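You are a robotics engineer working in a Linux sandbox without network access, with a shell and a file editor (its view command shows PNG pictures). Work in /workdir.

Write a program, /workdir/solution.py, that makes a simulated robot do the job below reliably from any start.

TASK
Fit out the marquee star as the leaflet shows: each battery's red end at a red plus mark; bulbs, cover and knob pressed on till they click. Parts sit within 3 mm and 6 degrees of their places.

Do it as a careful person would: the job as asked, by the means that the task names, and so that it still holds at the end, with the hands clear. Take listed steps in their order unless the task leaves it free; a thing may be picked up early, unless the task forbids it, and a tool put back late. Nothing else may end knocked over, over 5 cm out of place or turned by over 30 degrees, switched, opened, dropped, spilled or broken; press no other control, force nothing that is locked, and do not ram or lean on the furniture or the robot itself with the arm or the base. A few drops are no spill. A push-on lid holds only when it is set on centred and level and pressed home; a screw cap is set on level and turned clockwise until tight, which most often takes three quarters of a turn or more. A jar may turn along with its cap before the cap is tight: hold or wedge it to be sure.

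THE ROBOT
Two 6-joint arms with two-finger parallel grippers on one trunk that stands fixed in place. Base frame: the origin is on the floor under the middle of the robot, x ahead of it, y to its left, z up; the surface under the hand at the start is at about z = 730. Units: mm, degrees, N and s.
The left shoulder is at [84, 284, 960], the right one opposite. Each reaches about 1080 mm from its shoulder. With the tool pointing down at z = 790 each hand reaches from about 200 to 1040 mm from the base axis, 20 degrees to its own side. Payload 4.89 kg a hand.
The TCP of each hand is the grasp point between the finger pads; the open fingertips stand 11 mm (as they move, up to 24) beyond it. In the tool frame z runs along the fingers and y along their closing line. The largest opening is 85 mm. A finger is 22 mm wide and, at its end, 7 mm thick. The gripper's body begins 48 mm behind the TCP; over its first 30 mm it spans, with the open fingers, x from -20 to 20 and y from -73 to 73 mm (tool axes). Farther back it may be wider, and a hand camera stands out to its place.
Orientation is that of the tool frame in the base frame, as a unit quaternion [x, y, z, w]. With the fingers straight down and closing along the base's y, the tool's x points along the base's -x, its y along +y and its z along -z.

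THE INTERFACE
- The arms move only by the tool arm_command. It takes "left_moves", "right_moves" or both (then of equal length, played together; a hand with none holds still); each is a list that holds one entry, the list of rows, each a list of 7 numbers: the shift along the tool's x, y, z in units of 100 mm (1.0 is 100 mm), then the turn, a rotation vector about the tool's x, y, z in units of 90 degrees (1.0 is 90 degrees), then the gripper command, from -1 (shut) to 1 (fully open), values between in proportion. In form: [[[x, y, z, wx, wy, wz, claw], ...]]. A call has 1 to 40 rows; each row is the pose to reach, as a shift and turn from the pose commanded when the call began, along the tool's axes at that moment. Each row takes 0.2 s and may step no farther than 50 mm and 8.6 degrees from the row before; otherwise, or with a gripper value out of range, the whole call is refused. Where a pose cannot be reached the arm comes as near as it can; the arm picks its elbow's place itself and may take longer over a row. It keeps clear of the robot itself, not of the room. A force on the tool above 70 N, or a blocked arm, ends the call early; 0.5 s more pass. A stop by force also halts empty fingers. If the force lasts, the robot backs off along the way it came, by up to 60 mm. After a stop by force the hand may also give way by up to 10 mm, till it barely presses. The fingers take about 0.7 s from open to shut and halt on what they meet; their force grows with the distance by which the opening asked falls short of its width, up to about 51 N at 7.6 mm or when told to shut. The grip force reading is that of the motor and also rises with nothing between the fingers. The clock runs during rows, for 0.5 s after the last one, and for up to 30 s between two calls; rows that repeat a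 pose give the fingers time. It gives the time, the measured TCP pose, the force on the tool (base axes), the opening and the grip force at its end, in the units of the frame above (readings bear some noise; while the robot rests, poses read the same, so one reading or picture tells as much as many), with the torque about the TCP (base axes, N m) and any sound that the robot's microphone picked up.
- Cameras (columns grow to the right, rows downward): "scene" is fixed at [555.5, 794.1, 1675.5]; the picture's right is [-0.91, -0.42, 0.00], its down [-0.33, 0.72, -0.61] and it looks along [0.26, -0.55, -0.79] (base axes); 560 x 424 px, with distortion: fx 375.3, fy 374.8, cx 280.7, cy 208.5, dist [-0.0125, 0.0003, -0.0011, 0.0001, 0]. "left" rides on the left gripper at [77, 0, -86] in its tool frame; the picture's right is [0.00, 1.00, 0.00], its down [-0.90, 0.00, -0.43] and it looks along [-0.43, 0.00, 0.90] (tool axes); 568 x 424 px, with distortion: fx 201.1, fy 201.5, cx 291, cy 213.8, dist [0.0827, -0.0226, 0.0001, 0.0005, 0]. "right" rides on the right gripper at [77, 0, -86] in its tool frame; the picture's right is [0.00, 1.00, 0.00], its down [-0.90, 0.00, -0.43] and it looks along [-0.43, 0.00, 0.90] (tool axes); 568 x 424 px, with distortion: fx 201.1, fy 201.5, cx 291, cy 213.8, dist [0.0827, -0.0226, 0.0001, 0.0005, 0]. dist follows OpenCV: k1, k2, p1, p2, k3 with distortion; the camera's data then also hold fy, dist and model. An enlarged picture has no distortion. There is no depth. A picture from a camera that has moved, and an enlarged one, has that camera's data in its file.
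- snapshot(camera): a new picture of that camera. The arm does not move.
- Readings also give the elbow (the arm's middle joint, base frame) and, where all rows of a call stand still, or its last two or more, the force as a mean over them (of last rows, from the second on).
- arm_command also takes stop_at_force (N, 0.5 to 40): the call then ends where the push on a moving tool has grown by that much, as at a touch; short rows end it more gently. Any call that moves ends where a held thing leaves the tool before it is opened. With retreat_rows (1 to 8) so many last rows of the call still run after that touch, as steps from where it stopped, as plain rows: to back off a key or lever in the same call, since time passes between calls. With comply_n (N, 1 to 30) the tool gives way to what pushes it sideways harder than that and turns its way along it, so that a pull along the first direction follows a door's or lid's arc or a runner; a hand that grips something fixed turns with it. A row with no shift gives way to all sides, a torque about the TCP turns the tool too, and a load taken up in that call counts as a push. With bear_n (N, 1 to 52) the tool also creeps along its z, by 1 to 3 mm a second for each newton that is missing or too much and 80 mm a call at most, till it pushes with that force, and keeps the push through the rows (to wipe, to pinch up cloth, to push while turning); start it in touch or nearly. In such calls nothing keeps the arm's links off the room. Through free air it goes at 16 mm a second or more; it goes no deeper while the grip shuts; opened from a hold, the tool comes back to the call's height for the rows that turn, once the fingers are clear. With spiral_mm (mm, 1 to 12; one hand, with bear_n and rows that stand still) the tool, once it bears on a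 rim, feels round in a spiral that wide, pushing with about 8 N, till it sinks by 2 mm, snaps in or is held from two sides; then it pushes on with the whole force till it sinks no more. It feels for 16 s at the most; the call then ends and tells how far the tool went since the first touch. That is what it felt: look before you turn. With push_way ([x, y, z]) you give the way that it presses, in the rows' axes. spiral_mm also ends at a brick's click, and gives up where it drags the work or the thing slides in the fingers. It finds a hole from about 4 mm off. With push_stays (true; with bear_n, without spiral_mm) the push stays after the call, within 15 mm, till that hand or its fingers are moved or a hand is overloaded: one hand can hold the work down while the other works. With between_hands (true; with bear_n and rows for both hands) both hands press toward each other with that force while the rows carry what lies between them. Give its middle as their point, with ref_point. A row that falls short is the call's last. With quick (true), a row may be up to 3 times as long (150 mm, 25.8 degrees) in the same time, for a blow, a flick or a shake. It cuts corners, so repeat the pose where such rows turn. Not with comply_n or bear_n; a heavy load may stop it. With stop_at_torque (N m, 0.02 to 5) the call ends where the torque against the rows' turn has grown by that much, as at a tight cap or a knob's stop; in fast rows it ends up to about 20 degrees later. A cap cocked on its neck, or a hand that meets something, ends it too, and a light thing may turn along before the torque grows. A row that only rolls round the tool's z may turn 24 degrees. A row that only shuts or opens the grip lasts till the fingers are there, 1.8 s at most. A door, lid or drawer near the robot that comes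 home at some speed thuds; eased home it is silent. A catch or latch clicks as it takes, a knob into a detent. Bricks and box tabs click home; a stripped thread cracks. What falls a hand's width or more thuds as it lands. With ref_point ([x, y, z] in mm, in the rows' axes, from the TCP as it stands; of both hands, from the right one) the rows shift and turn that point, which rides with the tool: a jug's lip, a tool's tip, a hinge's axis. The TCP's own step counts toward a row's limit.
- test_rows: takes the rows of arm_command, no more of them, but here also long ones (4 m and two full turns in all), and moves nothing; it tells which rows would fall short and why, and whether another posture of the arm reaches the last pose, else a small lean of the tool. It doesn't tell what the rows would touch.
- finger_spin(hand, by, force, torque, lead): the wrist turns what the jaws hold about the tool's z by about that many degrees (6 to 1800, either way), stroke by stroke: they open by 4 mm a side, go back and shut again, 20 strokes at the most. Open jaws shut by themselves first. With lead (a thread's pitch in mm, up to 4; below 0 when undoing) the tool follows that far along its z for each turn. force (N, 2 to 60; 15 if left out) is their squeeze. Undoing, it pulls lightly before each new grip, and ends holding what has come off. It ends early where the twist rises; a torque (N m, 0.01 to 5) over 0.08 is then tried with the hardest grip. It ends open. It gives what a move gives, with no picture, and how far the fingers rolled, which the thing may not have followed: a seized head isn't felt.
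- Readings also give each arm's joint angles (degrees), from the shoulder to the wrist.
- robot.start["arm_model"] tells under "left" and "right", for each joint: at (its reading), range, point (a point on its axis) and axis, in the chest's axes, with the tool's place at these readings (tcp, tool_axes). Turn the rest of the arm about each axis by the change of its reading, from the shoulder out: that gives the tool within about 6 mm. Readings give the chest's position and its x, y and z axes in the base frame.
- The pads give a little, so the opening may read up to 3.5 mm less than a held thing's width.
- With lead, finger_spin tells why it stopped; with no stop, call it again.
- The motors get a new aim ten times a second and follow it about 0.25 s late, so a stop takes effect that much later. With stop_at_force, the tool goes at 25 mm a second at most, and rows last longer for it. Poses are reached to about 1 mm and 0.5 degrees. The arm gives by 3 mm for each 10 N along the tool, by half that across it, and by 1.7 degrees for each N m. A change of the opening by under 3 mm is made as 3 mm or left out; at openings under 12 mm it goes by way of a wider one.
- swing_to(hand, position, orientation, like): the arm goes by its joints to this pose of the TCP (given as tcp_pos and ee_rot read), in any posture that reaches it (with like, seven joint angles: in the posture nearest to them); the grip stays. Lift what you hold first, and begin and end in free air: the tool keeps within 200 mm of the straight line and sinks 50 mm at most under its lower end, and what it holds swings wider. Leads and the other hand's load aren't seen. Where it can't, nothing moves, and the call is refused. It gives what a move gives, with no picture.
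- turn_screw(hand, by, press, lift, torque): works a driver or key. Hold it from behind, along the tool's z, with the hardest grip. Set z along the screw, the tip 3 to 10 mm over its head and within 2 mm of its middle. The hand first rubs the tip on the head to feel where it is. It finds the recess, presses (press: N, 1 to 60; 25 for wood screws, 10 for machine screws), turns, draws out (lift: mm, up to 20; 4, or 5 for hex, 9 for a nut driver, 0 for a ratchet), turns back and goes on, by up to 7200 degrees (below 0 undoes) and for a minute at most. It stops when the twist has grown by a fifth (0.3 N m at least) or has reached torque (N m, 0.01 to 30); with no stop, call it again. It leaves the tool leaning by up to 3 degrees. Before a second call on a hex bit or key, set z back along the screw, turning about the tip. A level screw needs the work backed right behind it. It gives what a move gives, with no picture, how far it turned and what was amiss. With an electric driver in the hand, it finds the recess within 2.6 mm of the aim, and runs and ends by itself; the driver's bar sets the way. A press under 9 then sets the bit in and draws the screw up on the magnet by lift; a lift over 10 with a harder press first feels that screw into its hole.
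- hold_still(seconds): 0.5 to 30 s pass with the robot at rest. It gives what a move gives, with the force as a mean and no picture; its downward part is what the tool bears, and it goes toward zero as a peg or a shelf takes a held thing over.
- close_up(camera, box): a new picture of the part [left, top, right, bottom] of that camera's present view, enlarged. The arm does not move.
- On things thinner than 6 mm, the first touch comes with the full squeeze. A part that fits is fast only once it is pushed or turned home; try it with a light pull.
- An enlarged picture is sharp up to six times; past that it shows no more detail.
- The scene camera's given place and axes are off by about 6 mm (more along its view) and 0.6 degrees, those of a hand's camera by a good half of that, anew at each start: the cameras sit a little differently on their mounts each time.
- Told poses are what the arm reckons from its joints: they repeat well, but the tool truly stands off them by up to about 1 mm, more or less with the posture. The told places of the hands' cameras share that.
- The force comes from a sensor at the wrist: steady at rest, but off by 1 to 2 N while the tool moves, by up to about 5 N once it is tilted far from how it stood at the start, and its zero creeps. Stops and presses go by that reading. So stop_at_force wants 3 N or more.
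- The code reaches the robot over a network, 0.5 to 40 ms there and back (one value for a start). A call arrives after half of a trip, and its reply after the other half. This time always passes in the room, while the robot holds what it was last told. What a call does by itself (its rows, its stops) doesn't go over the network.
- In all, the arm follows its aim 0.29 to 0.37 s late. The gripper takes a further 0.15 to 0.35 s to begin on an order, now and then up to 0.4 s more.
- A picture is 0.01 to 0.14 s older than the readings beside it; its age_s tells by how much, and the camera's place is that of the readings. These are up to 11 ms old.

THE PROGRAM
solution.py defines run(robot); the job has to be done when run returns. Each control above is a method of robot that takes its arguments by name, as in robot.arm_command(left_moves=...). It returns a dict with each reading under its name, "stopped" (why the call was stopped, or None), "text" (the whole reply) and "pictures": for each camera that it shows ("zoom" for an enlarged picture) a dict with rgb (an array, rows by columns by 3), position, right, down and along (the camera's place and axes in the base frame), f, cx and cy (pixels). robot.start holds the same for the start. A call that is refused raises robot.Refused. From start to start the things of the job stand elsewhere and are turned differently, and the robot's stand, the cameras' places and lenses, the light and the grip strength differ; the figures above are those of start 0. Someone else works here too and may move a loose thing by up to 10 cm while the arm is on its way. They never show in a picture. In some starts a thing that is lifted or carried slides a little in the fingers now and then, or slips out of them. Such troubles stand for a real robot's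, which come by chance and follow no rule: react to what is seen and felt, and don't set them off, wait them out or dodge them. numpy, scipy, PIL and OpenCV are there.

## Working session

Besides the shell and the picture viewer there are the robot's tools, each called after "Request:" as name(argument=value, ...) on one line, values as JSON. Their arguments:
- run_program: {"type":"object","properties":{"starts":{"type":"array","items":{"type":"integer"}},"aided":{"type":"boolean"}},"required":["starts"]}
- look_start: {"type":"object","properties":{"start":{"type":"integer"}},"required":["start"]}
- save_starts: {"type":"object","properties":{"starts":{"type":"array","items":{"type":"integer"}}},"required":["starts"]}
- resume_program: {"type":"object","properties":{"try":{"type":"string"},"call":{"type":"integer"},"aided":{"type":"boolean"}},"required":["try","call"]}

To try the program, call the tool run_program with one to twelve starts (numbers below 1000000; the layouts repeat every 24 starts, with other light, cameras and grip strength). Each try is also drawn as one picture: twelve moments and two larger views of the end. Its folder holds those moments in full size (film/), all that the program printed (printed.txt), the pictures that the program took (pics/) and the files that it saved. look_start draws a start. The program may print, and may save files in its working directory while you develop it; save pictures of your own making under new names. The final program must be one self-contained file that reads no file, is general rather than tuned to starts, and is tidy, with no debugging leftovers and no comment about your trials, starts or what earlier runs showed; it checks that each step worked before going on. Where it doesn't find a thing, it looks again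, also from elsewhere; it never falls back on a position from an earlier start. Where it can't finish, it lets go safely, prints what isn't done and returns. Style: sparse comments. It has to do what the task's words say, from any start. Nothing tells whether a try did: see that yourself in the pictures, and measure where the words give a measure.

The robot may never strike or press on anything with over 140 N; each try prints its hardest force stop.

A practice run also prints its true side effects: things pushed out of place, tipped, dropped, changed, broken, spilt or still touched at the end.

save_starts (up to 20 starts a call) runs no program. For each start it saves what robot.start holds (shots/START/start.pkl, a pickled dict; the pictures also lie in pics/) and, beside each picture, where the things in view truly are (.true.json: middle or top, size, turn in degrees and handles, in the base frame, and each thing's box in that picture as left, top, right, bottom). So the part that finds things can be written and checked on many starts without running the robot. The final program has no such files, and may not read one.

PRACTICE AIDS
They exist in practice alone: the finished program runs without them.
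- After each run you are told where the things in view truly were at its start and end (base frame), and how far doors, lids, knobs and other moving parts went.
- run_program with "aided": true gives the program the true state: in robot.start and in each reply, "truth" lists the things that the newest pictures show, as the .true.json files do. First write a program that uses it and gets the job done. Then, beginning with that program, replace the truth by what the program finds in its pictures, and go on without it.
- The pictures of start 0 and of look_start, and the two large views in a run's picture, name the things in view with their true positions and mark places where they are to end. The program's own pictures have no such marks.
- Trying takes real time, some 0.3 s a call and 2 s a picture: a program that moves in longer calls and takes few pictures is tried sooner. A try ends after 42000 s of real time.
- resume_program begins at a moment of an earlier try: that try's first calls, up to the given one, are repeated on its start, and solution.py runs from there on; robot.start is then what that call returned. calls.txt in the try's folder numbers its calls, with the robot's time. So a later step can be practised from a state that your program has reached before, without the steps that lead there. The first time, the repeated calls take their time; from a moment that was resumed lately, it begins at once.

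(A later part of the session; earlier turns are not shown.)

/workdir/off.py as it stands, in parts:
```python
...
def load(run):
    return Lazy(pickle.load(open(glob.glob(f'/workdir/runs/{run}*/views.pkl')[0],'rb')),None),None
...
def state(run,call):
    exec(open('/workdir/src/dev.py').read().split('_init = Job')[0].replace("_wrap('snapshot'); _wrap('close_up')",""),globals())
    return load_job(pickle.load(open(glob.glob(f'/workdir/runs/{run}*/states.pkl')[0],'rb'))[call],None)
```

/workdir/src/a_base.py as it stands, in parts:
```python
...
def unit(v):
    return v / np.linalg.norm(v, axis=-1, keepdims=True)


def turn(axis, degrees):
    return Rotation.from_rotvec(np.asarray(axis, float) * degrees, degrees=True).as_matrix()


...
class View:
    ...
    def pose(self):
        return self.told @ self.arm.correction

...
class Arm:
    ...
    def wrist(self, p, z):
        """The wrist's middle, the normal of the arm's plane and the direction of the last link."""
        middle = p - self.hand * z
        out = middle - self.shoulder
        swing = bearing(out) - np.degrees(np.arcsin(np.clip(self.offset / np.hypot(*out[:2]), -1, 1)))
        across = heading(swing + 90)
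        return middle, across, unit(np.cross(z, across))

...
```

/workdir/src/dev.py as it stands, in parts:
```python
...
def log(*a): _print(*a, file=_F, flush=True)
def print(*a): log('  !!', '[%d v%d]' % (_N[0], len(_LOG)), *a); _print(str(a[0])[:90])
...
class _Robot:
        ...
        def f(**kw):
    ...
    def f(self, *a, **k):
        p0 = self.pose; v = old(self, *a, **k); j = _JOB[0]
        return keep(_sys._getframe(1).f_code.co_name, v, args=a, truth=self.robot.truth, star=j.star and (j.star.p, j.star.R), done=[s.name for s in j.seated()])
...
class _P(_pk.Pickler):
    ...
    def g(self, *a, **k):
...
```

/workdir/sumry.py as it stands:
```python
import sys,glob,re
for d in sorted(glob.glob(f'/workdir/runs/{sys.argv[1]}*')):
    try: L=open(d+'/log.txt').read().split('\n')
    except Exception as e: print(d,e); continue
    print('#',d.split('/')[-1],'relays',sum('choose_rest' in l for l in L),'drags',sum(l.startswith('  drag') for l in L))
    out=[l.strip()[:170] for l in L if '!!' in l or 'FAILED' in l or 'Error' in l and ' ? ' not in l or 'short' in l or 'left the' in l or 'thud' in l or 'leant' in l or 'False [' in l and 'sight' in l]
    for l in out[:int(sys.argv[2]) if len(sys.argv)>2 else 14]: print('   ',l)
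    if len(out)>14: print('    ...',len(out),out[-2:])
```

Request:
run_program(starts=[19,20,21,22,23,29,30,34])

```text
start 19: the program ran to its end; ended at 1149 s after 594 calls; force stops 0; side effects: none; picture: runs/034_start19/film.png
truly, at the start (base frame, mm): marquee star middle [786.0, 56.0, 747.0], turned -87.0 degrees; star battery middle [678.0, -181.0, 750.0], turned -90.0 degrees; star battery middle [678.0, -286.0, 750.0], turned -90.0 degrees; marquee bulb middle [884.0, -429.0, 744.0], turned -137.0 degrees; marquee bulb middle [819.0, 433.0, 753.0], turned -19.0 degrees; marquee bulb middle [766.0, -306.0, 753.0], turned -149.0 degrees; marquee bulb middle [946.0, 420.0, 746.0], turned -88.0 degrees; marquee bulb middle [897.0, -159.0, 753.0], turned 39.0 degrees; marquee bulb middle [785.0, 360.0, 758.0], turned -90.0 degrees; marquee bulb middle [713.0, -277.0, 753.0], turned 95.0 degrees; marquee bulb middle [910.0, 487.0, 753.0], turned 15.0 degrees; marquee bulb middle [916.0, -327.0, 744.0], turned 16.0 degrees; marquee bulb middle [785.0, 285.0, 758.0], turned -90.0 degrees; marquee bulb middle [943.0, 282.0, 744.0], turned 92.0 degrees; battery cover middle [647.0, 310.0, 748.0], turned -54.0 degrees; dimmer knob middle [791.0, 243.0, 748.0], turned 26.0 degrees
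truly, at the end (base frame, mm): marquee star middle [787.0, 56.0, 747.0], turned -87.0 degrees; marquee bulb middle [799.0, 57.0, 761.0], turned 92.0 degrees; marquee bulb middle [899.0, 63.0, 761.0], turned 19.0 degrees; marquee bulb middle [817.0, 10.0, 761.0], turned 138.0 degrees; marquee bulb middle [722.0, -7.0, 761.0], turned 68.0 degrees; marquee bulb middle [715.0, 111.0, 761.0], turned -19.0 degrees; marquee bulb middle [812.0, 105.0, 761.0], turned 47.0 degrees; marquee bulb middle [849.0, 60.0, 761.0], turned 90.0 degrees; marquee bulb middle [836.0, -36.0, 761.0], turned 101.0 degrees; marquee bulb middle [761.0, 25.0, 761.0], turned 90.0 degrees; marquee bulb middle [757.0, 84.0, 761.0], turned -153.0 degrees; marquee bulb middle [824.0, 154.0, 761.0], turned 125.0 degrees; battery cover middle [657.0, 83.0, 762.0], turned -87.0 degrees; dimmer knob middle [663.0, -6.0, 761.0], turned 101.0 degrees
far battery: stopped in row 5 (right hand): the held thing left the tool; the commanded po
The star is fitted out.
real 1452 cpu 116 views 134

start 20: the program ran to its end; ended at 1689 s after 881 calls; force stops 0; side effects: none; picture: runs/034_start20/film.png
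truly, at the start (base frame, mm): marquee star middle [899.0, 50.0, 747.0], turned -90.0 degrees; star battery middle [799.0, -195.0, 750.0], turned -90.0 degrees; star battery middle [799.0, -300.0, 750.0], turned -90.0 degrees; marquee bulb middle [838.0, -360.0, 753.0], turned 43.0 degrees; marquee bulb middle [858.0, 416.0, 753.0], turned -100.0 degrees; marquee bulb middle [903.0, -335.0, 753.0], turned -148.0 degrees; marquee bulb middle [919.0, 180.0, 745.0], turned 64.0 degrees; marquee bulb middle [964.0, -143.0, 753.0], turned 47.0 degrees; marquee bulb middle [928.0, 421.0, 753.0], turned -15.0 degrees; marquee bulb middle [850.0, -184.0, 753.0], turned 149.0 degrees; marquee bulb middle [867.0, 534.0, 744.0], turned -50.0 degrees; marquee bulb middle [1051.0, -356.0, 745.0], turned 117.0 degrees; marquee bulb middle [929.0, 313.0, 753.0], turned -51.0 degrees; marquee bulb middle [1005.0, 292.0, 753.0], turned -31.0 degrees; battery cover middle [743.0, 315.0, 748.0], turned -127.0 degrees; dimmer knob middle [882.0, 229.0, 748.0], turned 25.0 degrees
truly, at the end (base frame, mm): marquee star middle [900.0, 50.0, 747.0], turned -90.0 degrees; star battery middle [784.0, 85.0, 759.0], turned -89.0 degrees; star battery middle [762.0, 85.0, 759.0], turned 90.0 degrees; marquee bulb middle [912.0, 50.0, 761.0], turned 90.0 degrees; marquee bulb middle [1012.0, 50.0, 761.0], turned 65.0 degrees; marquee bulb middle [928.0, 3.0, 761.0], turned 141.0 degrees; marquee bulb middle [872.0, 21.0, 761.0], turned -90.0 degrees; marquee bulb middle [872.0, 80.0, 761.0], turned 64.0 degrees; marquee bulb middle [943.0, 145.0, 761.0], turned 115.0 degrees; marquee bulb middle [962.0, 50.0, 761.0], turned 90.0 degrees; marquee bulb middle [943.0, -45.0, 761.0], turned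 -105.0 degrees; marquee bulb middle [831.0, -9.0, 761.0], turned -60.0 degrees; marquee bulb middle [831.0, 109.0, 761.0], turned 127.0 degrees; marquee bulb middle [928.0, 98.0, 761.0], turned 34.0 degrees; battery cover middle [743.0, 315.0, 748.0], turned -127.0 degrees; dimmer knob middle [882.0, 229.0, 748.0], turned 25.0 degrees
outer red bulb: no free way
outer green bulb: no free way
outer green bulb: it is not where it was
far battery: the grip missed
far battery: the grip missed
far battery: stopped in row 13 (right hand): the held thing left the tool; the commanded p
near battery: stopped in row 3 (right hand): the held thing left the tool; the commanded p
near battery: the grip missed
near battery: the grip missed
near battery: the grip missed
near battery: it does not sit on its place
near battery: it slipped out
near battery: no such part was found
near battery: no such part was found
not done: near battery, knob, cover
real 1876 cpu 158 views 232

start 21: the program ran to its end; ended at 1268 s after 648 calls; force stops 0; side effects: none; picture: runs/034_start21/film.png
truly, at the start (base frame, mm): marquee star middle [857.0, 105.0, 747.0], turned -93.0 degrees; star battery middle [731.0, -165.0, 750.0], turned -85.0 degrees; star battery middle [740.0, -269.0, 750.0], turned -85.0 degrees; marquee bulb middle [895.0, -347.0, 753.0], turned 102.0 degrees; marquee bulb middle [864.0, 466.0, 753.0], turned -35.0 degrees; marquee bulb middle [771.0, -159.0, 753.0], turned -114.0 degrees; marquee bulb middle [833.0, 600.0, 744.0], turned -178.0 degrees; marquee bulb middle [1014.0, -130.0, 744.0], turned 95.0 degrees; marquee bulb middle [771.0, 468.0, 753.0], turned 40.0 degrees; marquee bulb middle [855.0, -142.0, 753.0], turned 97.0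 degrees; marquee bulb middle [973.0, 562.0, 744.0], turned -69.0 degrees; marquee bulb middle [951.0, -249.0, 753.0], turned -166.0 degrees; marquee bulb middle [879.0, 391.0, 753.0], turned 101.0 degrees; marquee bulb middle [1018.0, 326.0, 744.0], turned 161.0 degrees; battery cover middle [768.0, 319.0, 748.0], turned 171.0 degrees; dimmer knob middle [714.0, 390.0, 748.0], turned -42.0 degrees
truly, at the end (base frame, mm): marquee star middle [857.0, 105.0, 747.0], turned -93.0 degrees; marquee bulb middle [869.0, 104.0, 761.0], turned 90.0 degrees; marquee bulb middle [969.0, 99.0, 761.0], turned 139.0 degrees; marquee bulb middle [882.0, 56.0, 761.0], turned 126.0 degrees; marquee bulb middle [786.0, 49.0, 761.0], turned -138.0 degrees; marquee bulb middle [830.0, 135.0, 761.0], turned 91.0 degrees; marquee bulb middle [905.0, 198.0, 761.0], turned 54.0 degrees; marquee bulb middle [919.0, 102.0, 761.0], turned 114.0 degrees; marquee bulb middle [896.0, 8.0, 761.0], turned 178.0 degrees; marquee bulb middle [827.0, 77.0, 761.0], turned 55.0 degrees; marquee bulb middle [791.0, 167.0, 761.0], turned 125.0 degrees; marquee bulb middle [887.0, 151.0, 761.0], turned -54.0 degrees; battery cover middle [731.0, 146.0, 762.0], turned 87.0 degrees; dimmer knob middle [727.0, 56.0, 761.0], turned -85.0 degrees
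The star is fitted out.
real 1492 cpu 136 views 144

start 22: the program ran to its end; ended at 1298 s after 677 calls; force stops 0; side effects: none; picture: runs/034_start22/film.png
truly, at the start (base frame, mm): marquee star middle [857.0, 57.0, 747.0], turned -91.0 degrees; star battery middle [749.0, -195.0, 750.0], turned -90.0 degrees; star battery middle [749.0, -300.0, 750.0], turned -90.0 degrees; marquee bulb middle [963.0, -249.0, 753.0], turned -88.0 degrees; marquee bulb middle [871.0, 428.0, 753.0], turned -65.0 degrees; marquee bulb middle [835.0, -185.0, 758.0], turned -90.0 degrees; marquee bulb middle [1003.0, 381.0, 744.0], turned -45.0 degrees; marquee bulb middle [997.0, -126.0, 744.0], turned 115.0 degrees; marquee bulb middle [759.0, 397.0, 753.0], turned 102.0 degrees; marquee bulb middle [824.0, -319.0, 753.0], turned 137.0 degrees; marquee bulb middle [872.0, 581.0, 744.0], turned 162.0 degrees; marquee bulb middle [940.0, -364.0, 753.0], turned 54.0 degrees; marquee bulb middle [856.0, 323.0, 753.0], turned -48.0 degrees; marquee bulb middle [962.0, 251.0, 744.0], turned 145.0 degrees; battery cover middle [748.0, 290.0, 748.0], turned -159.0 degrees; dimmer knob middle [678.0, 398.0, 748.0], turned -80.0 degrees
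truly, at the end (base frame, mm): marquee star middle [858.0, 57.0, 747.0], turned -91.0 degrees; marquee bulb middle [870.0, 57.0, 761.0], turned 89.0 degrees; marquee bulb middle [920.0, 56.0, 761.0], turned 63.0 degrees; marquee bulb middle [885.0, 9.0, 761.0], turned 52.0 degrees; marquee bulb middle [829.0, 28.0, 761.0], turned 90.0 degrees; marquee bulb middle [831.0, 87.0, 761.0], turned 90.0 degrees; marquee bulb middle [903.0, 151.0, 761.0], turned 54.0 degrees; marquee bulb middle [970.0, 55.0, 761.0], turned 114.0 degrees; marquee bulb middle [899.0, -39.0, 761.0], turned -65.0 degrees; marquee bulb middle [788.0, 0.0, 761.0], turned -162.0 degrees; marquee bulb middle [791.0, 117.0, 761.0], turned 99.0 degrees; marquee bulb middle [887.0, 104.0, 761.0], turned -172.0 degrees; battery cover middle [731.0, 95.0, 762.0], turned -91.0 degrees; dimmer knob middle [729.0, 5.0, 761.0], turned -71.0 degrees
The star is fitted out.
real 1530 cpu 117 views 148

start 23: the program ran to its end; ended at 1143 s after 593 calls; force stops 0; side effects: none; picture: runs/034_start23/film.png
truly, at the start (base frame, mm): marquee star middle [801.0, 153.0, 747.0], turned -89.0 degrees; star battery middle [678.0, -120.0, 750.0], turned -87.0 degrees; star battery middle [684.0, -225.0, 750.0], turned -87.0 degrees; marquee bulb middle [805.0, -300.0, 753.0], turned 9.0 degrees; marquee bulb middle [813.0, 539.0, 753.0], turned -14.0 degrees; marquee bulb middle [736.0, -103.0, 753.0], turned -84.0 degrees; marquee bulb middle [840.0, 333.0, 753.0], turned -27.0 degrees; marquee bulb middle [926.0, -104.0, 744.0], turned -176.0 degrees; marquee bulb middle [815.0, 398.0, 753.0], turned -29.0 degrees; marquee bulb middle [763.0, -235.0, 753.0], turned 172.0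 degrees; marquee bulb middle [951.0, 569.0, 744.0], turned -147.0 degrees; marquee bulb middle [946.0, -208.0, 744.0], turned -10.0 degrees; marquee bulb middle [840.0, 450.0, 753.0], turned -103.0 degrees; marquee bulb middle [937.0, 387.0, 745.0], turned -23.0 degrees; battery cover middle [664.0, 352.0, 748.0], turned 129.0 degrees; dimmer knob middle [653.0, 472.0, 748.0], turned 122.0 degrees
truly, at the end (base frame, mm): marquee star middle [801.0, 153.0, 747.0], turned -89.0 degrees; marquee bulb middle [813.0, 153.0, 761.0], turned 91.0 degrees; marquee bulb middle [863.0, 154.0, 761.0], turned 86.0 degrees; marquee bulb middle [830.0, 106.0, 761.0], turned 138.0 degrees; marquee bulb middle [774.0, 123.0, 761.0], turned 91.0 degrees; marquee bulb middle [772.0, 182.0, 761.0], turned 48.0 degrees; marquee bulb middle [828.0, 201.0, 761.0], turned 152.0 degrees; marquee bulb middle [913.0, 155.0, 761.0], turned -18.0 degrees; marquee bulb middle [846.0, 59.0, 761.0], turned -156.0 degrees; marquee bulb middle [734.0, 93.0, 761.0], turned -163.0 degrees; marquee bulb middle [731.0, 210.0, 761.0], turned 123.0 degrees; marquee bulb middle [842.0, 249.0, 761.0], turned 62.0 degrees; battery cover middle [673.0, 185.0, 762.0], turned 91.0 degrees; dimmer knob middle [675.0, 95.0, 761.0], turned 100.0 degrees; left bulb board middle [780.0, 460.0, 739.0], turned -90.0 degrees
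The star is fitted out.
real 1372 cpu 127 views 134

start 29: the program ran to its end; ended at 1272 s after 689 calls; force stops 0; side effects: none; picture: runs/034_start29/film.png
truly, at the start (base frame, mm): marquee star middle [793.0, 101.0, 747.0], turned -91.0 degrees; star battery middle [683.0, -136.0, 750.0], turned -95.0 degrees; star battery middle [675.0, -240.0, 750.0], turned -95.0 degrees; marquee bulb middle [760.0, -337.0, 753.0], turned 172.0 degrees; marquee bulb middle [785.0, 485.0, 758.0], turned -90.0 degrees; marquee bulb middle [770.0, -133.0, 758.0], turned -95.0 degrees; marquee bulb middle [896.0, 466.0, 753.0], turned 115.0 degrees; marquee bulb middle [858.0, -104.0, 753.0], turned 49.0 degrees; marquee bulb middle [741.0, 347.0, 753.0], turned 111.0 degrees; marquee bulb middle [718.0, -220.0, 753.0], turned -149.0 degrees; marquee bulb middle [803.0, 531.0, 753.0], turned 157.0 degrees; marquee bulb middle [894.0, -274.0, 753.0], turned -40.0 degrees; marquee bulb middle [722.0, 408.0, 753.0], turned -101.0 degrees; marquee bulb middle [860.0, 284.0, 753.0], turned -71.0 degrees; battery cover middle [648.0, 304.0, 748.0], turned 154.0 degrees; dimmer knob middle [741.0, 493.0, 748.0], turned -1.0 degrees
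truly, at the end (base frame, mm): marquee star middle [793.0, 101.0, 747.0], turned -91.0 degrees; marquee bulb middle [805.0, 100.0, 761.0], turned 89.0 degrees; marquee bulb middle [905.0, 99.0, 761.0], turned -29.0 degrees; marquee bulb middle [820.0, 53.0, 761.0], turned -144.0 degrees; marquee bulb middle [764.0, 72.0, 761.0], turned 64.0 degrees; marquee bulb middle [765.0, 130.0, 761.0], turned 115.0 degrees; marquee bulb middle [838.0, 195.0, 761.0], turned 53.0 degrees; marquee bulb middle [855.0, 99.0, 761.0], turned 105.0 degrees; marquee bulb middle [834.0, 5.0, 761.0], turned 126.0 degrees; marquee bulb middle [723.0, 43.0, 761.0], turned 172.0 degrees; marquee bulb middle [725.0, 161.0, 761.0], turned 126.0 degrees; marquee bulb middle [822.0, 148.0, 761.0], turned 154.0 degrees; battery cover middle [666.0, 138.0, 762.0], turned 89.0 degrees; dimmer knob middle [664.0, 48.0, 761.0], turned -129.0 degrees
The star is fitted out.
real 1531 cpu 124 views 148

start 30: the program ran to its end; ended at 1106 s after 584 calls; force stops 0; side effects: none; picture: runs/034_start30/film.png
truly, at the start (base frame, mm): marquee star middle [780.0, 48.0, 747.0], turned -93.0 degrees; star battery middle [675.0, -226.0, 750.0], turned -85.0 degrees; star battery middle [685.0, -330.0, 750.0], turned -85.0 degrees; marquee bulb middle [878.0, -427.0, 744.0], turned 8.0 degrees; marquee bulb middle [708.0, 399.0, 753.0], turned -83.0 degrees; marquee bulb middle [760.0, -208.0, 758.0], turned -85.0 degrees; marquee bulb middle [702.0, 475.0, 753.0], turned 90.0 degrees; marquee bulb middle [866.0, -198.0, 753.0], turned 81.0 degrees; marquee bulb middle [788.0, 380.0, 758.0], turned -82.0 degrees; marquee bulb middle [816.0, -264.0, 753.0], turned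 -136.0 degrees; marquee bulb middle [1015.0, 467.0, 744.0], turned -29.0 degrees; marquee bulb middle [903.0, -364.0, 753.0], turned 165.0 degrees; marquee bulb middle [834.0, 384.0, 753.0], turned -104.0 degrees; marquee bulb middle [946.0, 335.0, 744.0], turned 6.0 degrees; battery cover middle [634.0, 352.0, 746.0], turned -1.0 degrees; dimmer knob middle [787.0, 218.0, 741.0], turned -166.0 degrees
truly, at the end (base frame, mm): marquee star middle [780.0, 48.0, 747.0], turned -93.0 degrees; marquee bulb middle [792.0, 47.0, 761.0], turned 88.0 degrees; marquee bulb middle [892.0, 42.0, 761.0], turned -11.0 degrees; marquee bulb middle [805.0, -1.0, 761.0], turned -144.0 degrees; marquee bulb middle [708.0, -7.0, 761.0], turned -161.0 degrees; marquee bulb middle [754.0, 79.0, 761.0], turned 77.0 degrees; marquee bulb middle [810.0, 94.0, 761.0], turned -107.0 degrees; marquee bulb middle [842.0, 44.0, 761.0], turned 90.0 degrees; marquee bulb middle [818.0, -49.0, 761.0], turned 53.0 degrees; marquee bulb middle [750.0, 20.0, 761.0], turned 90.0 degrees; marquee bulb middle [715.0, 110.0, 761.0], turned 126.0 degrees; marquee bulb middle [829.0, 140.0, 761.0], turned 55.0 degrees; battery cover middle [655.0, 90.0, 762.0], turned 86.0 degrees; dimmer knob middle [650.0, 0.0, 761.0], turned -105.0 degrees
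outer red bulb: it is not where it was
The star is fitted out.
real 1441 cpu 108 views 141

start 34: the program ran to its end; ended at 1290 s after 667 calls; force stops 0; side effects: none; picture: runs/034_start34/film.png
truly, at the start (base frame, mm): marquee star middle [880.0, 114.0, 747.0], turned -91.0 degrees; star battery middle [774.0, -141.0, 750.0], turned -89.0 degrees; star battery middle [776.0, -246.0, 750.0], turned -89.0 degrees; marquee bulb middle [861.0, -316.0, 753.0], turned 106.0 degrees; marquee bulb middle [915.0, 444.0, 753.0], turned 147.0 degrees; marquee bulb middle [824.0, -165.0, 753.0], turned 45.0 degrees; marquee bulb middle [915.0, 517.0, 753.0], turned -57.0 degrees; marquee bulb middle [1051.0, -133.0, 744.0], turned -73.0 degrees; marquee bulb middle [812.0, 482.0, 753.0], turned 117.0 degrees; marquee bulb middle [891.0, -263.0, 753.0], turned -149.0 degrees; marquee bulb middle [995.0, 475.0, 753.0], turned 6.0 degrees; marquee bulb middle [1030.0, -269.0, 748.0], turned 97.0 degrees; marquee bulb middle [835.0, 406.0, 753.0], turned 109.0 degrees; marquee bulb middle [1010.0, 382.0, 753.0], turned -2.0 degrees; battery cover middle [765.0, 319.0, 748.0], turned -82.0 degrees; dimmer knob middle [764.0, 427.0, 748.0], turned -6.0 degrees
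truly, at the end (base frame, mm): marquee star middle [880.0, 114.0, 747.0], turned -90.0 degrees; marquee bulb middle [893.0, 114.0, 761.0], turned 75.0 degrees; marquee bulb middle [943.0, 114.0, 761.0], turned 64.0 degrees; marquee bulb middle [908.0, 67.0, 761.0], turned 101.0 degrees; marquee bulb middle [852.0, 85.0, 761.0], turned 90.0 degrees; marquee bulb middle [852.0, 144.0, 761.0], turned 87.0 degrees; marquee bulb middle [924.0, 209.0, 761.0], turned 54.0 degrees; marquee bulb middle [993.0, 113.0, 761.0], turned 90.0 degrees; marquee bulb middle [923.0, 19.0, 761.0], turned 162.0 degrees; marquee bulb middle [811.0, 56.0, 761.0], turned -20.0 degrees; marquee bulb middle [812.0, 174.0, 761.0], turned 126.0 degrees; marquee bulb middle [908.0, 162.0, 761.0], turned -170.0 degrees; battery cover middle [753.0, 150.0, 762.0], turned -90.0 degrees; dimmer knob middle [752.0, 60.0, 761.0], turned -4.0 degrees
The star is fitted out.
real 1482 cpu 116 views 148
```

```bash
cd /workdir && python3 sumry.py 034 | cut -c1-200; sed -n '/== far battery/,$p' runs/034_start20/log.txt | cut -c1-210
```

```text
# 034_start19 relays 8 drags 0
    [479] t=948 pick ['stopped in row 5 (right hand): the held thing left the tool; the commanded pose is now the measured one']
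    !! [479 v109] far battery: stopped in row 5 (right hand): the held thing left the tool; the commanded pose is now the measured one
    !! [594 v134] The star is fitted out.
    !! [594 v134] real 1452 cpu 116 views 134
# 034_start20 relays 15 drags 0
    !! [344 v83] outer red bulb: no free way
    !! [559 v130] outer green bulb: no free way
    !! [569 v134] outer green bulb: it is not where it was
    inspect v137 FAILED ('green',) [807. 396. 753.]
    !! [630 v149] far battery: the grip missed
    !! [643 v153] far battery: the grip missed
    [657] t=1271 set_in ['stopped in row 13 (right hand): the held thing left the tool; the commanded pose is now the measured one']
    !! [657 v157] far battery: stopped in row 13 (right hand): the held thing left the tool; the commanded pose is now the measured one
    [699] t=1345 pick ['stopped in row 3 (right hand): the held thing left the tool; the commanded pose is now the measured one']
    !! [699 v167] near battery: stopped in row 3 (right hand): the held thing left the tool; the commanded pose is now the measured one
    !! [714 v171] near battery: the grip missed
    !! [727 v175] near battery: the grip missed
    [739] t=1414 pick ['stopped in row 3 (right hand): the held thing left the tool; the commanded pose is now the measured one']
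    !! [740 v179] near battery: the grip missed
    ... 21 ['!! [881 v232] not done: near battery, knob, cover', '!! [881 v232] real 1876 cpu 158 views 232']
# 034_start21 relays 12 drags 0
    !! [648 v144] The star is fitted out.
    !! [648 v144] real 1492 cpu 136 views 144
# 034_start22 relays 12 drags 0
    !! [677 v148] The star is fitted out.
    !! [677 v148] real 1530 cpu 117 views 148
# 034_start23 relays 9 drags 0
    !! [593 v134] The star is fitted out.
    !! [593 v134] real 1372 cpu 127 views 134
# 034_start29 relays 11 drags 0
    [113] pick [0.4 0.2 2.6] F[ 1.4 -1.2  2. ] ['the left forearm leant on something, up to 42 N', 'hardest press of base, trunk or arm so far: 37 N']
    [114] t=210 pick ['the left forearm leant on something, up to 33 N', 'hardest press of base, trunk or arm so far: 37 N']
    [115] t=211 pick ['the left forearm leant on something, up to 32 N', 'hardest press of base, trunk or arm so far: 37 N']
    !! [689 v148] The star is fitted out.
    !! [689 v148] real 1531 cpu 124 views 148
# 034_start30 relays 7 drags 0
    !! [263 v66] outer red bulb: it is not where it was
    inspect v71 FAILED ('red',) [702. 398. 753.]
    !! [584 v141] The star is fitted out.
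    !! [584 v141] real 1441 cpu 108 views 141
# 034_start34 relays 13 drags 0
    !! [667 v148] The star is fitted out.
    !! [667 v148] real 1482 cpu 116 views 148
== far battery [call 620, view 146]
  choose_pick v148 [ 798. -194.  750.] [ 0.   -1.   -0.01] ('right', True, array([-0.  ,  0.01, -1.  ]), np.float64(-7.6), np.float64(17.0))
    [628] pick [ 0.1 -0.4  0. ] F[-0.5 -0.3  0.6] 
  pick v149 [ 0.  -0.1  0.1] 100.0 22.7
  !! [630 v149] far battery: the grip missed
  sight_star v150 True [ 5.   0.7 -0.   0. ] 80.5 [910.97  50.68 729.99] -0.007276993377609642
  choose_pick v152 [ 798. -299.  749.] [-0. -1.  0.] ('right', True, array([-0., -0., -1.]), np.float64(-7.6), np.float64(17.0))
    [641] pick [ 0.4 -0.  -0.5] F[-0.1 -0.1  0.2] 
  pick v153 [-0.2 -0.3  0.1] 100.0 22.7
  !! [643 v153] far battery: the grip missed
  sight_star v154 True [ 5.   0.7 -0.1 -0. ] 82.4 [911.05  50.73 729.91] -0.03730432152406861
  choose_pick v156 [ 799. -194.  750.] [-0.   -1.    0.01] ('right', True, array([ 0.21, -0.01, -0.98]), np.float64(-6.5), np.float64(12.2))
    [654] pick [ 0.3 -0.5  0.1] F[-0.5 -0.2  0.7] 
  pick v157 [-0.3  0.2 -0. ] 100.0 12.8
    [657] t=1271 set_in ['stopped in row 13 (right hand): the held thing left the tool; the commanded pose is now the measured one']
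  !! [657 v157] far battery: stopped in row 13 (right hand): the held thing left the tool; the commanded pose is now the measured one
  sight_star v158 True [ 4.7  0.7 -0.2  0. ] 81.4 [910.68  50.73 729.75] -0.01194189546004633
  choose_pick v161 [780.  23. 759.] [ 0.01 -1.    0.02] ('left', True, array([ 0.  , -0.02, -1.  ]), np.float64(-7.6), np.float64(11.0))
    [670] pick [-0.6 -0.1 33.7] F[ 0.4  0.4 -0.1] 
    [673] pick [-0.1 -0.3  0.6] F[0.8 0.4 0.4] 
  pick v162 [ 0.  -0.1 -0.1] 100.0 14.1
  check_hold v163 [-0.2 -0.  -0.  -0.   0.2  0. ] 100.0 14.1
  track_star v164 [ 0.3 -0.4  0.3 -0.1] 92.6 288
    [681] set_in [ 0.2 -0.1  3.3] F[0.8 0.4 0.4] 
    [686] touch [ 0.1  0.4 -0.8] F[0.4 0.6 0.8] 
    [687] bear 8 h -1.0 F[-1.9  1.4  8.2] 
== near battery [call 688, view 164]
  choose_pick v166 [ 800. -299.  750.] [-0.   -1.    0.01] ('right', True, array([ 0.21, -0.01, -0.98]), np.float64(-6.8), np.float64(12.7))
    [697] pick [-0.1 -0.1 -0.1] F[-0.4 -0.5  0.1] 
    [699] t=1345 pick ['stopped in row 3 (right hand): the held thing left the tool; the commanded pose is now the measured one']
  pick v167 [-0.2 -0.   0. ] 100.0 0.0
  !! [699 v167] near battery: stopped in row 3 (right hand): the held thing left the tool; the commanded pose is now the measured one
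  sight_star v168 True [ 4.8  0.8 -0.   0. ] 84.2 [910.8   50.85 729.99] -0.04214886164909273
  choose_pick v170 [ 800. -298.  750.] [-0. -1. -0.] ('right', True, array([ 0.,  0., -1.]), np.float64(-7.8), np.float64(17.0))
    [709] pick [ 0.5 -0.  34.3] F[-0.7 -1.1  0.2] 
    [712] pick [ 0.1  0.4 -0.2] F[-0.5 -0.6  0.3] 
  pick v171 [-0.2 -0.   0.1] 100.0 22.7
  !! [714 v171] near battery: the grip missed
  sight_star v172 True [4.7 0.9 0.2 0. ] 82.1 [910.72  50.92 730.16] -0.002411998786457084
  choose_pick v174 [ 799. -298.  751.] [-0.   -1.    0.01] ('right', True, array([ 0.21, -0.01, -0.98]), np.float64(-6.9), np.float64(13.7))
    [725] pick [-0.1  0.  -0. ] F[-0.5 -0.2  0.6] 
  pick v175 [-0.1  0.4 -0. ] 100.0 22.7
  !! [727 v175] near battery: the grip missed
  sight_star v176 True [ 4.9  0.5 -0.1 -0. ] 82.8 [910.85  50.51 729.89] -0.043404129019564336
  choose_pick v178 [ 800. -298.  750.] [-0. -1.  0.] ('right', True, array([-0.21, -0.  , -0.98]), np.float64(-6.8), np.float64(13.2))
    [738] pick [-0.3  0.6 -0.3] F[0.1 0.  0.6] 
    [739] t=1414 pick ['stopped in row 3 (right hand): the held thing left the tool; the commanded pose is now the measured one']
  pick v179 [-0.1  0.   0. ] 100.0 22.7
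  !! [740 v179] near battery: the grip missed
  sight_star v180 True [ 4.9  0.9 -0.1 -0. ] 82.7 [910.88  50.92 729.87] -0.0448695371419615
  choose_pick v182 [ 800. -298.  750.] [-0.02 -1.    0.02] ('right', True, array([-0.  , -0.23, -0.97]), np.float64(-1.6), np.float64(17.0))
    [751] pick [-0.6  0.1  0.1] F[-0.5 -0.4  0.5] 
  pick v183 [ 0.1 -0.3  0. ] 100.0 13.6
  check_hold v184 [-0.1 -0.1 -0.  -0.   0.3 -0.1] 100.0 13.6
  track_star v185 [ 0.1 -0.6  0.  -0.1] 96.1 146
    [760] set_in [ 0.5 -0.2  2.9] F[-0.5 -0.2  0. ] 
    [765] touch [ 0.   0.  -3.1] F[-0.2 -0.5  1.2] 
  !! [765 v185] near battery: it does not sit on its place
  sight_star v186 True [ 1.3 -3.2  0.2  0.1] 81.4 [911.3   50.78 730.16] -0.09018868706803085
  choose_pick v188 [760.  85. 759.] [-0.    1.   -0.01] ('left', True, array([ 0.21, -0.01, -0.98]), np.float64(-0.2), np.float64(1.0))
    [779] pick [-0.  -0.1  1.7] F[-0.9  1.   3.1] 
  pick v189 [-0.3 -0.1  0. ] 88.6 0.0
  check_hold ? KeyError('x')
  !! [782 v189] near battery: it slipped out
  sight_star v190 True [ 1.6 -3.4 -0.2 -0. ] 85.4 [911.61  50.57 729.84] -0.10272609062724705
  inspect v194 FAILED ('blue', 'red') [760. 101. 751.]
  !! [833 v212] near battery: no such part was found
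  sight_star v213 True [ 5.1  0.8 -0.1  0.1] 84.7 [911.08  50.8  729.88] -0.05097736933140453
== near battery [call 836, view 213]
  !! [875 v231] near battery: no such part was found
  sight_star v232 True [ 1.7 -3.6  0.1 -0. ] 85.9 [911.69  50.41 730.09] -0.07988940984326548
  !! [881 v232] not done: near battery, knob, cover
  !! [881 v232] real 1876 cpu 158 views 232
```

```bash
cd /workdir && cat > zstat.py <<'E'
import glob,re,sys,numpy as np
for d in sorted(sum((glob.glob(f'runs/{r}_*') for r in sys.argv[1:]),[])):
    side=None; seat=''; H={'left':[], 'right':[]}; B=[]; cal=[]; last=None; g=[]
    for l in open(d+'/log.txt'):
        if l.startswith('=='): seat=l.split('[')[0][3:]
        if 'calibrate v' in l: cal.append(re.sub(r'\s+',' ',l.split(None,2)[2].split(']')[0]+']'))
        m=re.search(r"choose_pick.*\('(left|right)'",l)
        if m: side=m[1]
        m=re.search(r'\] touch \[(.*?)\]',l)
        if m and 'battery' in seat: B.append(side[0]+m[1].split()[-1])
        m=re.search(r'bear (\d+) h (\S+)',l)
        if m and 'bulb' in seat and m[1]=='24' and 'snap' in l: H[side].append(float(m[2]))
        m=re.search(r'  pick v.* (\S+)$',l)
        if m and 'battery' in seat: g.append(side[0]+m[1])
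    print(d[5:], ' '.join('%s %.1f+-%.1f(%d)'%(s[0],np.mean(v),np.std(v),len(v)) for s,v in H.items() if v), '| bat', *B, '| grip', *g, '|', *[c.split('[')[0][0]+c.split()[-1] for c in cal])
E
python3 zstat.py 033 034 024; sed -n '/call 9[0-9]\|call 10[0-9]/,/call 1[5-9][0-9]/p' runs/034_start29/log.txt | cut -c1-200 | head -20; grep -l "leant" runs/03[34]*/log.txt
```

```text
024_start1 l 0.1+-0.3(3) r 0.1+-0.3(4) | bat r-0.4 r-0.6 | grip r13.6 r13.6 | l0.44] r0.01]
024_start10 l 0.9+-0.4(3) r 0.5+-0.0(1) | bat | grip | l0.84] r]
024_start2 l 0.2+-0.2(3) r 0.7+-0.5(2) | bat r0.1 r0.1 | grip r13.7 r13.7 | l0.93] r1.24]
024_start3 l -0.0+-0.4(3) r -0.2+-0.3(3) | bat r-0.9 r-0.4 | grip r13.5 r13.5 | l-0.07] r0.67]
024_start5 l -0.3+-0.2(4) r 0.8+-0.2(2) | bat | grip | l-0.17] r0.73]
024_start6 l 0.6+-0.6(2) r 0.4+-0.6(2) | bat r-0.2 r-0.3 | grip r13.5 r13.5 | l0.33] r0.55]
024_start7 l -0.4+-0.1(3) r -1.5+-0.5(3) | bat r-1.6 r-1.5 | grip r13.6 r13.6 | l-0.36] r0.34]
024_start9 l 0.0+-0.4(6) r 0.2+-0.2(4) | bat r-0.9 r-0.7 | grip r13.7 r13.7 | l0.71] r0.41]
033_start11 l -0.1+-0.3(4) r 0.5+-0.2(3) | bat r-0.8 r-0.8 | grip r13.5 r13.5 | l-0.01] r0.98]
033_start12 l -0.1+-0.4(3) r 0.5+-0.3(3) | bat r-1.1 r-0.7 | grip r13.5 r0.0 r13.5 | l1.24] r1.24]
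033_start13 l 0.4+-0.3(5) r 0.3+-0.3(2) | bat r-0.8 r-0.5 | grip r13.5 r13.5 r13.5 | l0.81] r0.47]
033_start14 l 0.4+-0.5(3) r 0.3+-0.3(3) | bat r-0.1 r0.2 | grip r13.6 r13.6 | l0.05] r1.09]
033_start15 l 0.6+-0.6(4) r -0.5+-0.0(1) | bat r-0.6 r-0.7 | grip r13.4 r13.4 | l0.9] r0.08]
033_start16 l -0.1+-0.4(3) r 0.4+-0.4(4) | bat r-0.5 r-0.5 | grip r13.7 r13.7 | l0.81] r0.22]
033_start17 l -0.1+-0.4(5) r 0.3+-0.1(3) | bat r-0.6 r-0.8 | grip r13.6 r13.6 r13.3 | l-0.28] r]
033_start18 l -0.1+-0.3(4) r -0.2+-0.4(3) | bat r-0.8 r-0.4 | grip r13.6 r13.6 | l0.21] r-0.05]
034_start19 l -0.7+-0.2(2) r -0.4+-0.0(3) | bat r-0.8 r-0.7 | grip r0.0 r13.6 r13.6 | l0.17] r0.48]
034_start20 l 0.3+-0.3(2) r -1.6+-0.1(4) | bat l-0.8 r-3.1 | grip r22.7 r22.7 r12.8 l14.1 r0.0 r22.7 r22.7 r22.7 r13.6 l0.0 | l0.5] r0.54]
034_start21 l -0.5+-0.0(1) r -0.1+-0.1(2) | bat r-1.1 r-1.4 | grip r13.6 r13.6 | l-1.62] r]
034_start22 l 0.7+-0.4(5) r -0.3+-0.3(2) | bat r-1.8 r-1.6 | grip r13.7 r13.7 | l1.11] r-1.01]
034_start23 l 0.1+-0.1(4) r -0.2+-0.3(3) | bat r-1.3 r-0.8 | grip r13.7 r13.7 | l0.32] r-0.35]
034_start29 l -1.3+-0.2(3) r 0.7+-0.2(4) | bat r-0.3 r-0.1 | grip r13.7 r13.7 | l-0.72] r1.81]
034_start30 l 0.1+-0.2(4) r 0.1+-0.1(2) | bat r-0.3 r-0.1 | grip r13.5 r13.5 | l-0.02] r0.56]
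034_start34 l -0.2+-0.2(2) r 0.1+-0.2(3) | bat r-0.9 r-0.9 | grip r13.7 r13.7 | l-0.39] r-0.41]
== inner blue bulb [call 102, view 31]
  choose_pick v33 [856. 283. 752.] [-0.95 -0.32 -0.03] ('left', True, array([ 0.79,  0.26, -0.55]), np.float64(-3.3), np.float64(3.9))
    [110] pick [-0.4 -0.6 33.8] F[ 2.1 -0.5  2.8] 
    [113] pick [0.4 0.2 2.6] F[ 1.4 -1.2  2. ] ['the left forearm leant on something, up to 42 N', 'hardest press of base, trunk or arm so far: 37 N']
    [114] t=210 pick ['the left forearm leant on something, up to 33 N', 'hardest press of base, trunk or arm so far: 37 N']
    [115] t=211 pick ['the left forearm leant on something, up to 32 N', 'hardest press of base, trunk or arm so far: 37 N']
  pick v34 [-1.1 -0.4  0.1] 100.0 28.1
    [116] t=216 set_in ['hardest press of base, trunk or arm so far: 37 N']
    [117] t=219 set_in ['hardest press of base, trunk or arm so far: 37 N']
  check_hold v35 [ 2.7  0.1  2.2  0.  -0.3 -0. ] 100.7 27.6
  track_star v36 [-0.3 -0.   0.2  0.1] 91.0 384
    [120] t=221 set_in ['hardest press of base, trunk or arm so far: 37 N']
    [121] t=222 set_in ['hardest press of base, trunk or arm so far: 37 N']
    [122] set_in [-0.8 -0.1  2.5] F[-1.3 -2.9  1.2] ['hardest press of base, trunk or arm so far: 37 N']
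    [123] t=226 release ['hardest press of base, trunk or arm so far: 37 N']
    [124] t=228 release ['hardest press of base, trunk or arm so far: 37 N']
    [125] t=231 touch ['hardest press of base, trunk or arm so far: 37 N']
    [126] t=232 touch ['hardest press of base, trunk or arm so far: 37 N']
    [127] touch [-0.   0.   0.1] F[0.1 0.4 1.8] ['hardest press of base, trunk or arm so far: 37 N']
    [128] bear 24 h -1.0 F[-3.   0.5 23.8] ['heard: snap', 'hardest press of base, trunk or arm so far: 37 N']
runs/034_start29/log.txt
```

```bash
cd /workdir && cat > zs2.py <<'E'
from off import *
import re
for d in sorted(glob.glob('runs/033_*')+glob.glob('runs/034_*')):
    side=None; seat=''; H={'left':[], 'right':[]}
    for l in open(d+'/log.txt'):
        if l.startswith('=='): seat=l.split('[')[0][3:]
        m=re.search(r"choose_pick.*\('(left|right)'",l)
        if m: side=m[1]
        m=re.search(r'bear (\d+) h (\S+)',l)
        if m and 'bulb' in seat and m[1]=='24' and 'snap' in l: H[side].append(float(m[2]))
    S=pickle.load(open(d+'/states.pkl','rb')); k=sorted(S)[-3]
    j=state(d[5:],k)
    print(d[5:],end=' ')
    for a in j.arms:
        h=np.mean(H[a.side]); c=a.mount.R@a.correction.p
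        print('| %s h %.1f bias %.1f skew %.1f sum %.1f corr'%(a.side[0],h,a.bias[2],a.skew[2],a.bias[2]+a.skew[2]-h),np.round(c,1),end=' ')
    print()
E
./py zs2.py; sed -n '111,116p' runs/034_start29/calls.txt | cut -c1-300
```

```text
033_start11 | l h -0.1 bias -0.0 skew -0.0 sum 0.0 corr [ 1.   2.7 -2.7] | r h 0.5 bias 1.0 skew -0.3 sum 0.2 corr [1.8 0.9 0.9] 
033_start12 | l h -0.1 bias 1.2 skew 0.1 sum 1.4 corr [-0.5  2.9  3.9] | r h 0.5 bias 1.2 skew -0.3 sum 0.4 corr [-3.1  0.  -2.9] 
033_start13 | l h 0.4 bias 0.8 skew 0.1 sum 0.5 corr [-0.2  0.4  2.4] | r h 0.3 bias 0.5 skew 0.2 sum 0.3 corr [ 3.   4.3 -7.1] 
033_start14 | l h 0.4 bias 0.1 skew -0.1 sum -0.4 corr [ 3.  -0.5 -4.5] | r h 0.3 bias 1.1 skew 0.2 sum 1.0 corr [ 2.6  0.5 -2.2] 
033_start15 | l h 0.6 bias 0.9 skew 0.2 sum 0.6 corr [ 4.   0.4 -0.1] | r h -0.5 bias 0.1 skew 0.0 sum 0.6 corr [-1.9 -1.2  0.9] 
033_start16 | l h -0.1 bias 0.8 skew 0.3 sum 1.2 corr [-1.2  3.8 -0.2] | r h 0.4 bias 0.2 skew 0.0 sum -0.2 corr [-0.1  1.6 -3.4] 
033_start17 | l h -0.1 bias -0.3 skew -0.0 sum -0.2 corr [-5.3 -2.2  4.4] | r h 0.3 bias -0.1 skew -0.2 sum -0.6 corr [-0.7 -0.1  3.1] 
033_start18 | l h -0.1 bias 0.2 skew -0.0 sum 0.3 corr [ 0.5 -2.2 -0.1] | r h -0.2 bias -0.1 skew -0.5 sum -0.4 corr [-0.   1.8  0.4] 
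034_start19 | l h -0.7 bias 0.2 skew 0.1 sum 0.9 corr [-1.3  2.2 -2.1] | r h -0.4 bias 0.5 skew -0.4 sum 0.5 corr [-0.6 -0.1 -1.6] 
034_start20 | l h 0.3 bias 0.5 skew 0.4 sum 0.6 corr [2.8 2.  0.1] | r h -1.6 bias 0.5 skew -3.6 sum -1.5 corr [  7.1   1.4 -10.1] 
034_start21 | l h -0.5 bias -1.6 skew -0.0 sum -1.1 corr [-5.6  4.5  9.8] | r h -0.1 bias -1.2 skew -0.2 sum -1.2 corr [ 1.1 -1.6 -1.4] 
034_start22 | l h 0.7 bias 1.1 skew 0.1 sum 0.5 corr [-1.  -1.9  0. ] | r h -0.3 bias -1.0 skew -0.3 sum -1.0 corr [0.6 1.1 2.3] 
034_start23 | l h 0.1 bias 0.3 skew 0.0 sum 0.3 corr [ 2.8 -0.2 -0.5] | r h -0.2 bias -0.4 skew 0.1 sum -0.1 corr [-4.4  3.9  6.5] 
034_start29 | l h -1.3 bias -0.7 skew -1.6 sum -1.1 corr [ 6.4 -1.1 -8.1] | r h 0.7 bias 1.8 skew -0.2 sum 0.9 corr [-4.4 -2.4  6.5] 
034_start30 | l h 0.1 bias -0.0 skew 0.2 sum 0.1 corr [-0.7 -0.2 -5. ] | r h 0.1 bias 0.6 skew -0.0 sum 0.5 corr [1.4 2.7 1.5] 
034_start34 | l h -0.2 bias -0.4 skew 0.2 sum -0.0 corr [ 2.8  1.4 -0.6] | r h 0.1 bias -0.4 skew -0.0 sum -0.5 corr [-0.8  1.8 -1.1] 
111 204.0 s close_up
112 205.1 s arm_command
113 207.4 s arm_command
114 209.7 s arm_command
115 211.3 s arm_command
116 216.2 s arm_command
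```

```bash
cd /workdir && cat > zs3.py <<'E'
from off import *
for s in range(24):
    st=pickle.load(open(f'shots/{s}/start.pkl','rb'))
    o=[]
    for side in ('left','right'):
        R=Rotation.from_quat(st[side+'_ee_rot']).as_matrix()
        o.append((np.array(st['pictures'][side]['position'])-st[side+'_tcp_pos'])@R)
    print(s,*o)
for run in ('034_start20','034_start29'):
    S=pickle.load(open(f'runs/{run}/states.pkl','rb'))
    for k in sorted(S)[::4]:
        j=state(run,k)
        print(run,k,*['%s %s z%s x%s'%(a.side[0],a.skew,a.pose.z.round(1),a.pose.x.round(1)) for a in j.arms])
E
./py zs3.py
```

```text
0 [ 76.     0.35 -85.8 ] [ 77.4    0.83 -85.4 ]
1 [ 77.4  -0.1 -86. ] [ 76.7  -0.9 -85.6]
2 [ 75.7   0.2 -85.9] [ 77.    1.  -85.5]
3 [ 77.3  -0.5 -85.7] [ 76.17  -0.8  -85.65]
4 [ 77.7  -0.1 -85.8] [ 76.83  -0.83 -85.46]
5 [ 76.4   0.8 -85.7] [ 77.9   0.1 -85.5]
6 [ 76.8   0.6 -85.8] [ 77.4  -0.2 -85.8]
7 [ 76.5   0.7 -85.8] [ 79.3   0.2 -84.5]
8 [ 76.2   0.1 -86. ] [ 77.13   0.7  -85.55]
9 [ 76.3   1.  -85.7] [ 78.07   0.04 -85.44]
10 [ 75.8   0.1 -85.7] [ 76.7   0.7 -85.5]
11 [ 77.4   0.8 -85.7] [ 77.4   -0.88 -85.1 ]
12 [ 78.27  -0.06 -85.44] [ 76.67  -0.9  -85.45]
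13 [ 76.1  -0.1 -85.7] [ 76.8    0.48 -85.5 ]
14 [ 76.8  -0.6 -85.6] [ 76.1  -0.1 -85.4]
15 [ 76.1   0.6 -85.9] [ 77.33   0.6  -85.65]
16 [ 76.77   0.53 -85.85] [ 77.5   0.  -85.6]
17 [ 76.6  -0.4 -85.8] [ 76.4   0.6 -85.8]
18 [ 77.8  -0.1 -85.7] [ 76.7   -1.23 -85.4 ]
19 [ 76.97  -0.85 -85.85] [ 76.     0.13 -85.2 ]
20 [ 77.7   0.7 -85.6] [ 75.9  -0.8 -82.4]
21 [ 76.7   -0.98 -85.8 ] [ 76.5    0.37 -85.3 ]
22 [ 76.82   0.96 -85.95] [ 77.6   -0.03 -85.6 ]
23 [ 76.   -0.3 -85.7] [ 76.43   0.77 -85.55]
034_start20 36 l [-0.39  0.64  0.18] z[-0. -0. -1.] x[-1.  0. -0.] r [ 1.32 -0.84 -3.1 ] z[ 0. -0. -1.] x[-1.  0. -0.]
034_start20 119 l [-0.39  0.64  0.18] z[-0. -0. -1.] x[-1.  0. -0.] r [ 2.59 -0.94 -1.76] z[ 0.7  0.2 -0.7] x[-0.7 -0.2 -0.7]
034_start20 198 l [-0.74  0.52  0.2 ] z[ 0.3  0.1 -1. ] x[-0.9 -0.2 -0.3] r [ 2.59 -0.94 -1.76] z[-0.  0. -1.] x[-1.  0.  0.]
034_start20 296 l [-0.72  0.83  0.23] z[ 0.3 -0.  -1. ] x[-1.  -0.  -0.3] r [ 2.4  -0.82 -1.81] z[ 0.  0. -1.] x[-1.  0.  0.]
034_start20 365 l [-0.88  0.8  -0.02] z[-0.  0. -1.] x[-0.2 -1.  -0. ] r [ 1.44  1.38 -1.73] z[-0.  0. -1.] x[-1. -0.  0.]
034_start20 446 l [-0.77  0.68  0.17] z[ 0.2 -0.1 -1. ] x[-0.8  0.5 -0.3] r [ 1.44  1.38 -1.73] z[-0.  0. -1.] x[-1. -0.  0.]
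034_start20 537 l [-0.74  0.47 -0.09] z[ 0.  0. -1.] x[-1.  0.  0.] r [-1.56  1.83 -1.72] z[-0.  0. -1.] x[ 0.3 -1.  -0. ]
034_start20 594 l [-1.03  1.08 -0.12] z[-0.1 -0.6 -0.8] x[-0.1 -0.8  0.6] r [-1.56  1.83 -1.72] z[-0. -0. -1.] x[-1. -0.  0.]
034_start20 661 l [-0.46  0.57  0.24] z[ 0. -0. -1.] x[-1. -0. -0.] r [-0.55 -2.14 -3.8 ] z[ 0.   0.2 -1. ] x[0.  1.  0.2]
034_start20 730 l [-0.71  0.1   0.37] z[ 0. -0. -1.] x[-1. -0. -0.] r [-0.27 -2.18 -3.51] z[-0.   0.2 -1. ] x[-0.   1.   0.2]
034_start20 836 l [-0.49  0.63  0.12] z[-0.  0. -1.] x[-1. -0.  0.] r [-0.49 -2.24 -3.48] z[ 0.   0.2 -1. ] x[0.  1.  0.2]
034_start29 36 l [ 0.74  1.02 -1.87] z[-0.  0. -1.] x[-1.  0.  0.] r [-0.51 -0.35 -0.07] z[ 0.  0. -1.] x[-1.  0. -0.]
034_start29 129 l [ 0.77  2.11 -0.66] z[-0.  0. -1.] x[-0.7 -0.7 -0. ] r [-1.02 -0.53 -0.31] z[ 0.  0. -1.] x[-1.  0. -0.]
034_start29 214 l [ 1.45  1.03 -0.85] z[ 0. -0. -1.] x[-1. -0. -0.] r [-0.85 -0.38 -0.17] z[ 0.  0. -1.] x[-1.  0.  0.]
034_start29 314 l [ 0.68  0.21 -1.13] z[ 0.  0. -1.] x[-0.9  0.5 -0. ] r [-1.04 -0.57  0.04] z[ 0. -0. -1.] x[-1. -0.  0.]
034_start29 402 l [ 0.76  2.02 -0.66] z[-0.  0. -1.] x[-1. -0. -0.] r [-0.94 -0.32 -0.29] z[ 0.  0. -1.] x[ 0.3 -1.   0. ]
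034_start29 496 l [ 1.01  2.04 -0.57] z[ 0.  0. -1.] x[-1.  0. -0.] r [-0.73 -0.43 -0.28] z[ 0.  0. -1.] x[ 0. -1. -0.]
034_start29 588 l [ 0.39  1.64 -1.3 ] z[ 0. -0. -1.] x[-0.8 -0.6 -0. ] r [-0.82 -0.05 -0.2 ] z[-0. -0. -1.] x[-1.  0.  0.]
```

```bash
cd /workdir
cat > /tmp/e.py <<'E'
from off import *
j=state('034_start29',102)
a=j.arms[0]
print(a.shoulder,a.upper,a.fore,a.offset,a.link,a.hand)
z=unit(np.array([0.79,0.26,-0.55]))
p=np.array([856,283,752.])-19*z
middle,across,link=a.wrist(p,z)
joint=middle-a.link*link; forearm=joint-a.offset*across
span=forearm-a.shoulder
bend=np.arccos(np.clip((span@span+a.fore**2-a.upper**2)/(2*a.fore*np.linalg.norm(span)),-1,1))
te=-a.fore*turn(across,np.degrees(bend))@unit(span)
print(middle,joint,forearm,forearm+te)
d=j.desk
print(d.xy[d.top].min(0),d.xy[d.top].max(0))
print([ (p.paints,p.at) for p in j.parts])
E
cp /tmp/e.py e1.py; ./py e1.py; ls runs/034_start29/film
```

```text
[ 60.  419.9 960. ] 424.9598726803317 391.9683899498093 -134.03536 100.0286 242.04271999999997
[649.18 214.93 895.99] [590.63 221.89 815.19] [606.44 354.99 815.19] [ 429.91  375.96 1164.52]
[ 590. -418.] [1298.  782.]
[(('red',), array([789.92, 488.42, 751.  ])), (('blue',), array([ 684.33, -130.23,  751.  ])), (('blue',), array([744.75, 349.91, 751.  ])), (('blue',), array([859.72, 285.93, 751.  ])), (('orange',), array([720.42, 409.52, 751.  ])), (('orange',), array([ 863.37, -106.27,  751.  ])), (('orange',), array([1059.23, -129.71,  751.  ])), (('purple',), array([ 892.42, -275.61,  751.  ])), (('purple',), array([900.06, 469.19, 751.  ])), (('purple',), array([1133.4 ,  146.76,  751.  ])), (('green',), array([ 773.63, -128.55,  751.  ])), (('green',), array([805.25, 536.07, 751.  ])), (('blue', 'red'), array([ 684.05, -126.64,  751.  ])), (('pink',),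 array([740.09, 493.74, 751.  ])), (('teal',), array([665.17, 301.27, 751.  ])), (('blue', 'red'), array([ 675.67, -239.64,  749.95]))]
00_0s.png
01_35s.png
02_90s.png
03_132s.png
04_194s.png
05_304s.png
06_427s.png
07_661s.png
08_776s.png
09_914s.png
10_1134s.png
11_1272s.png
```

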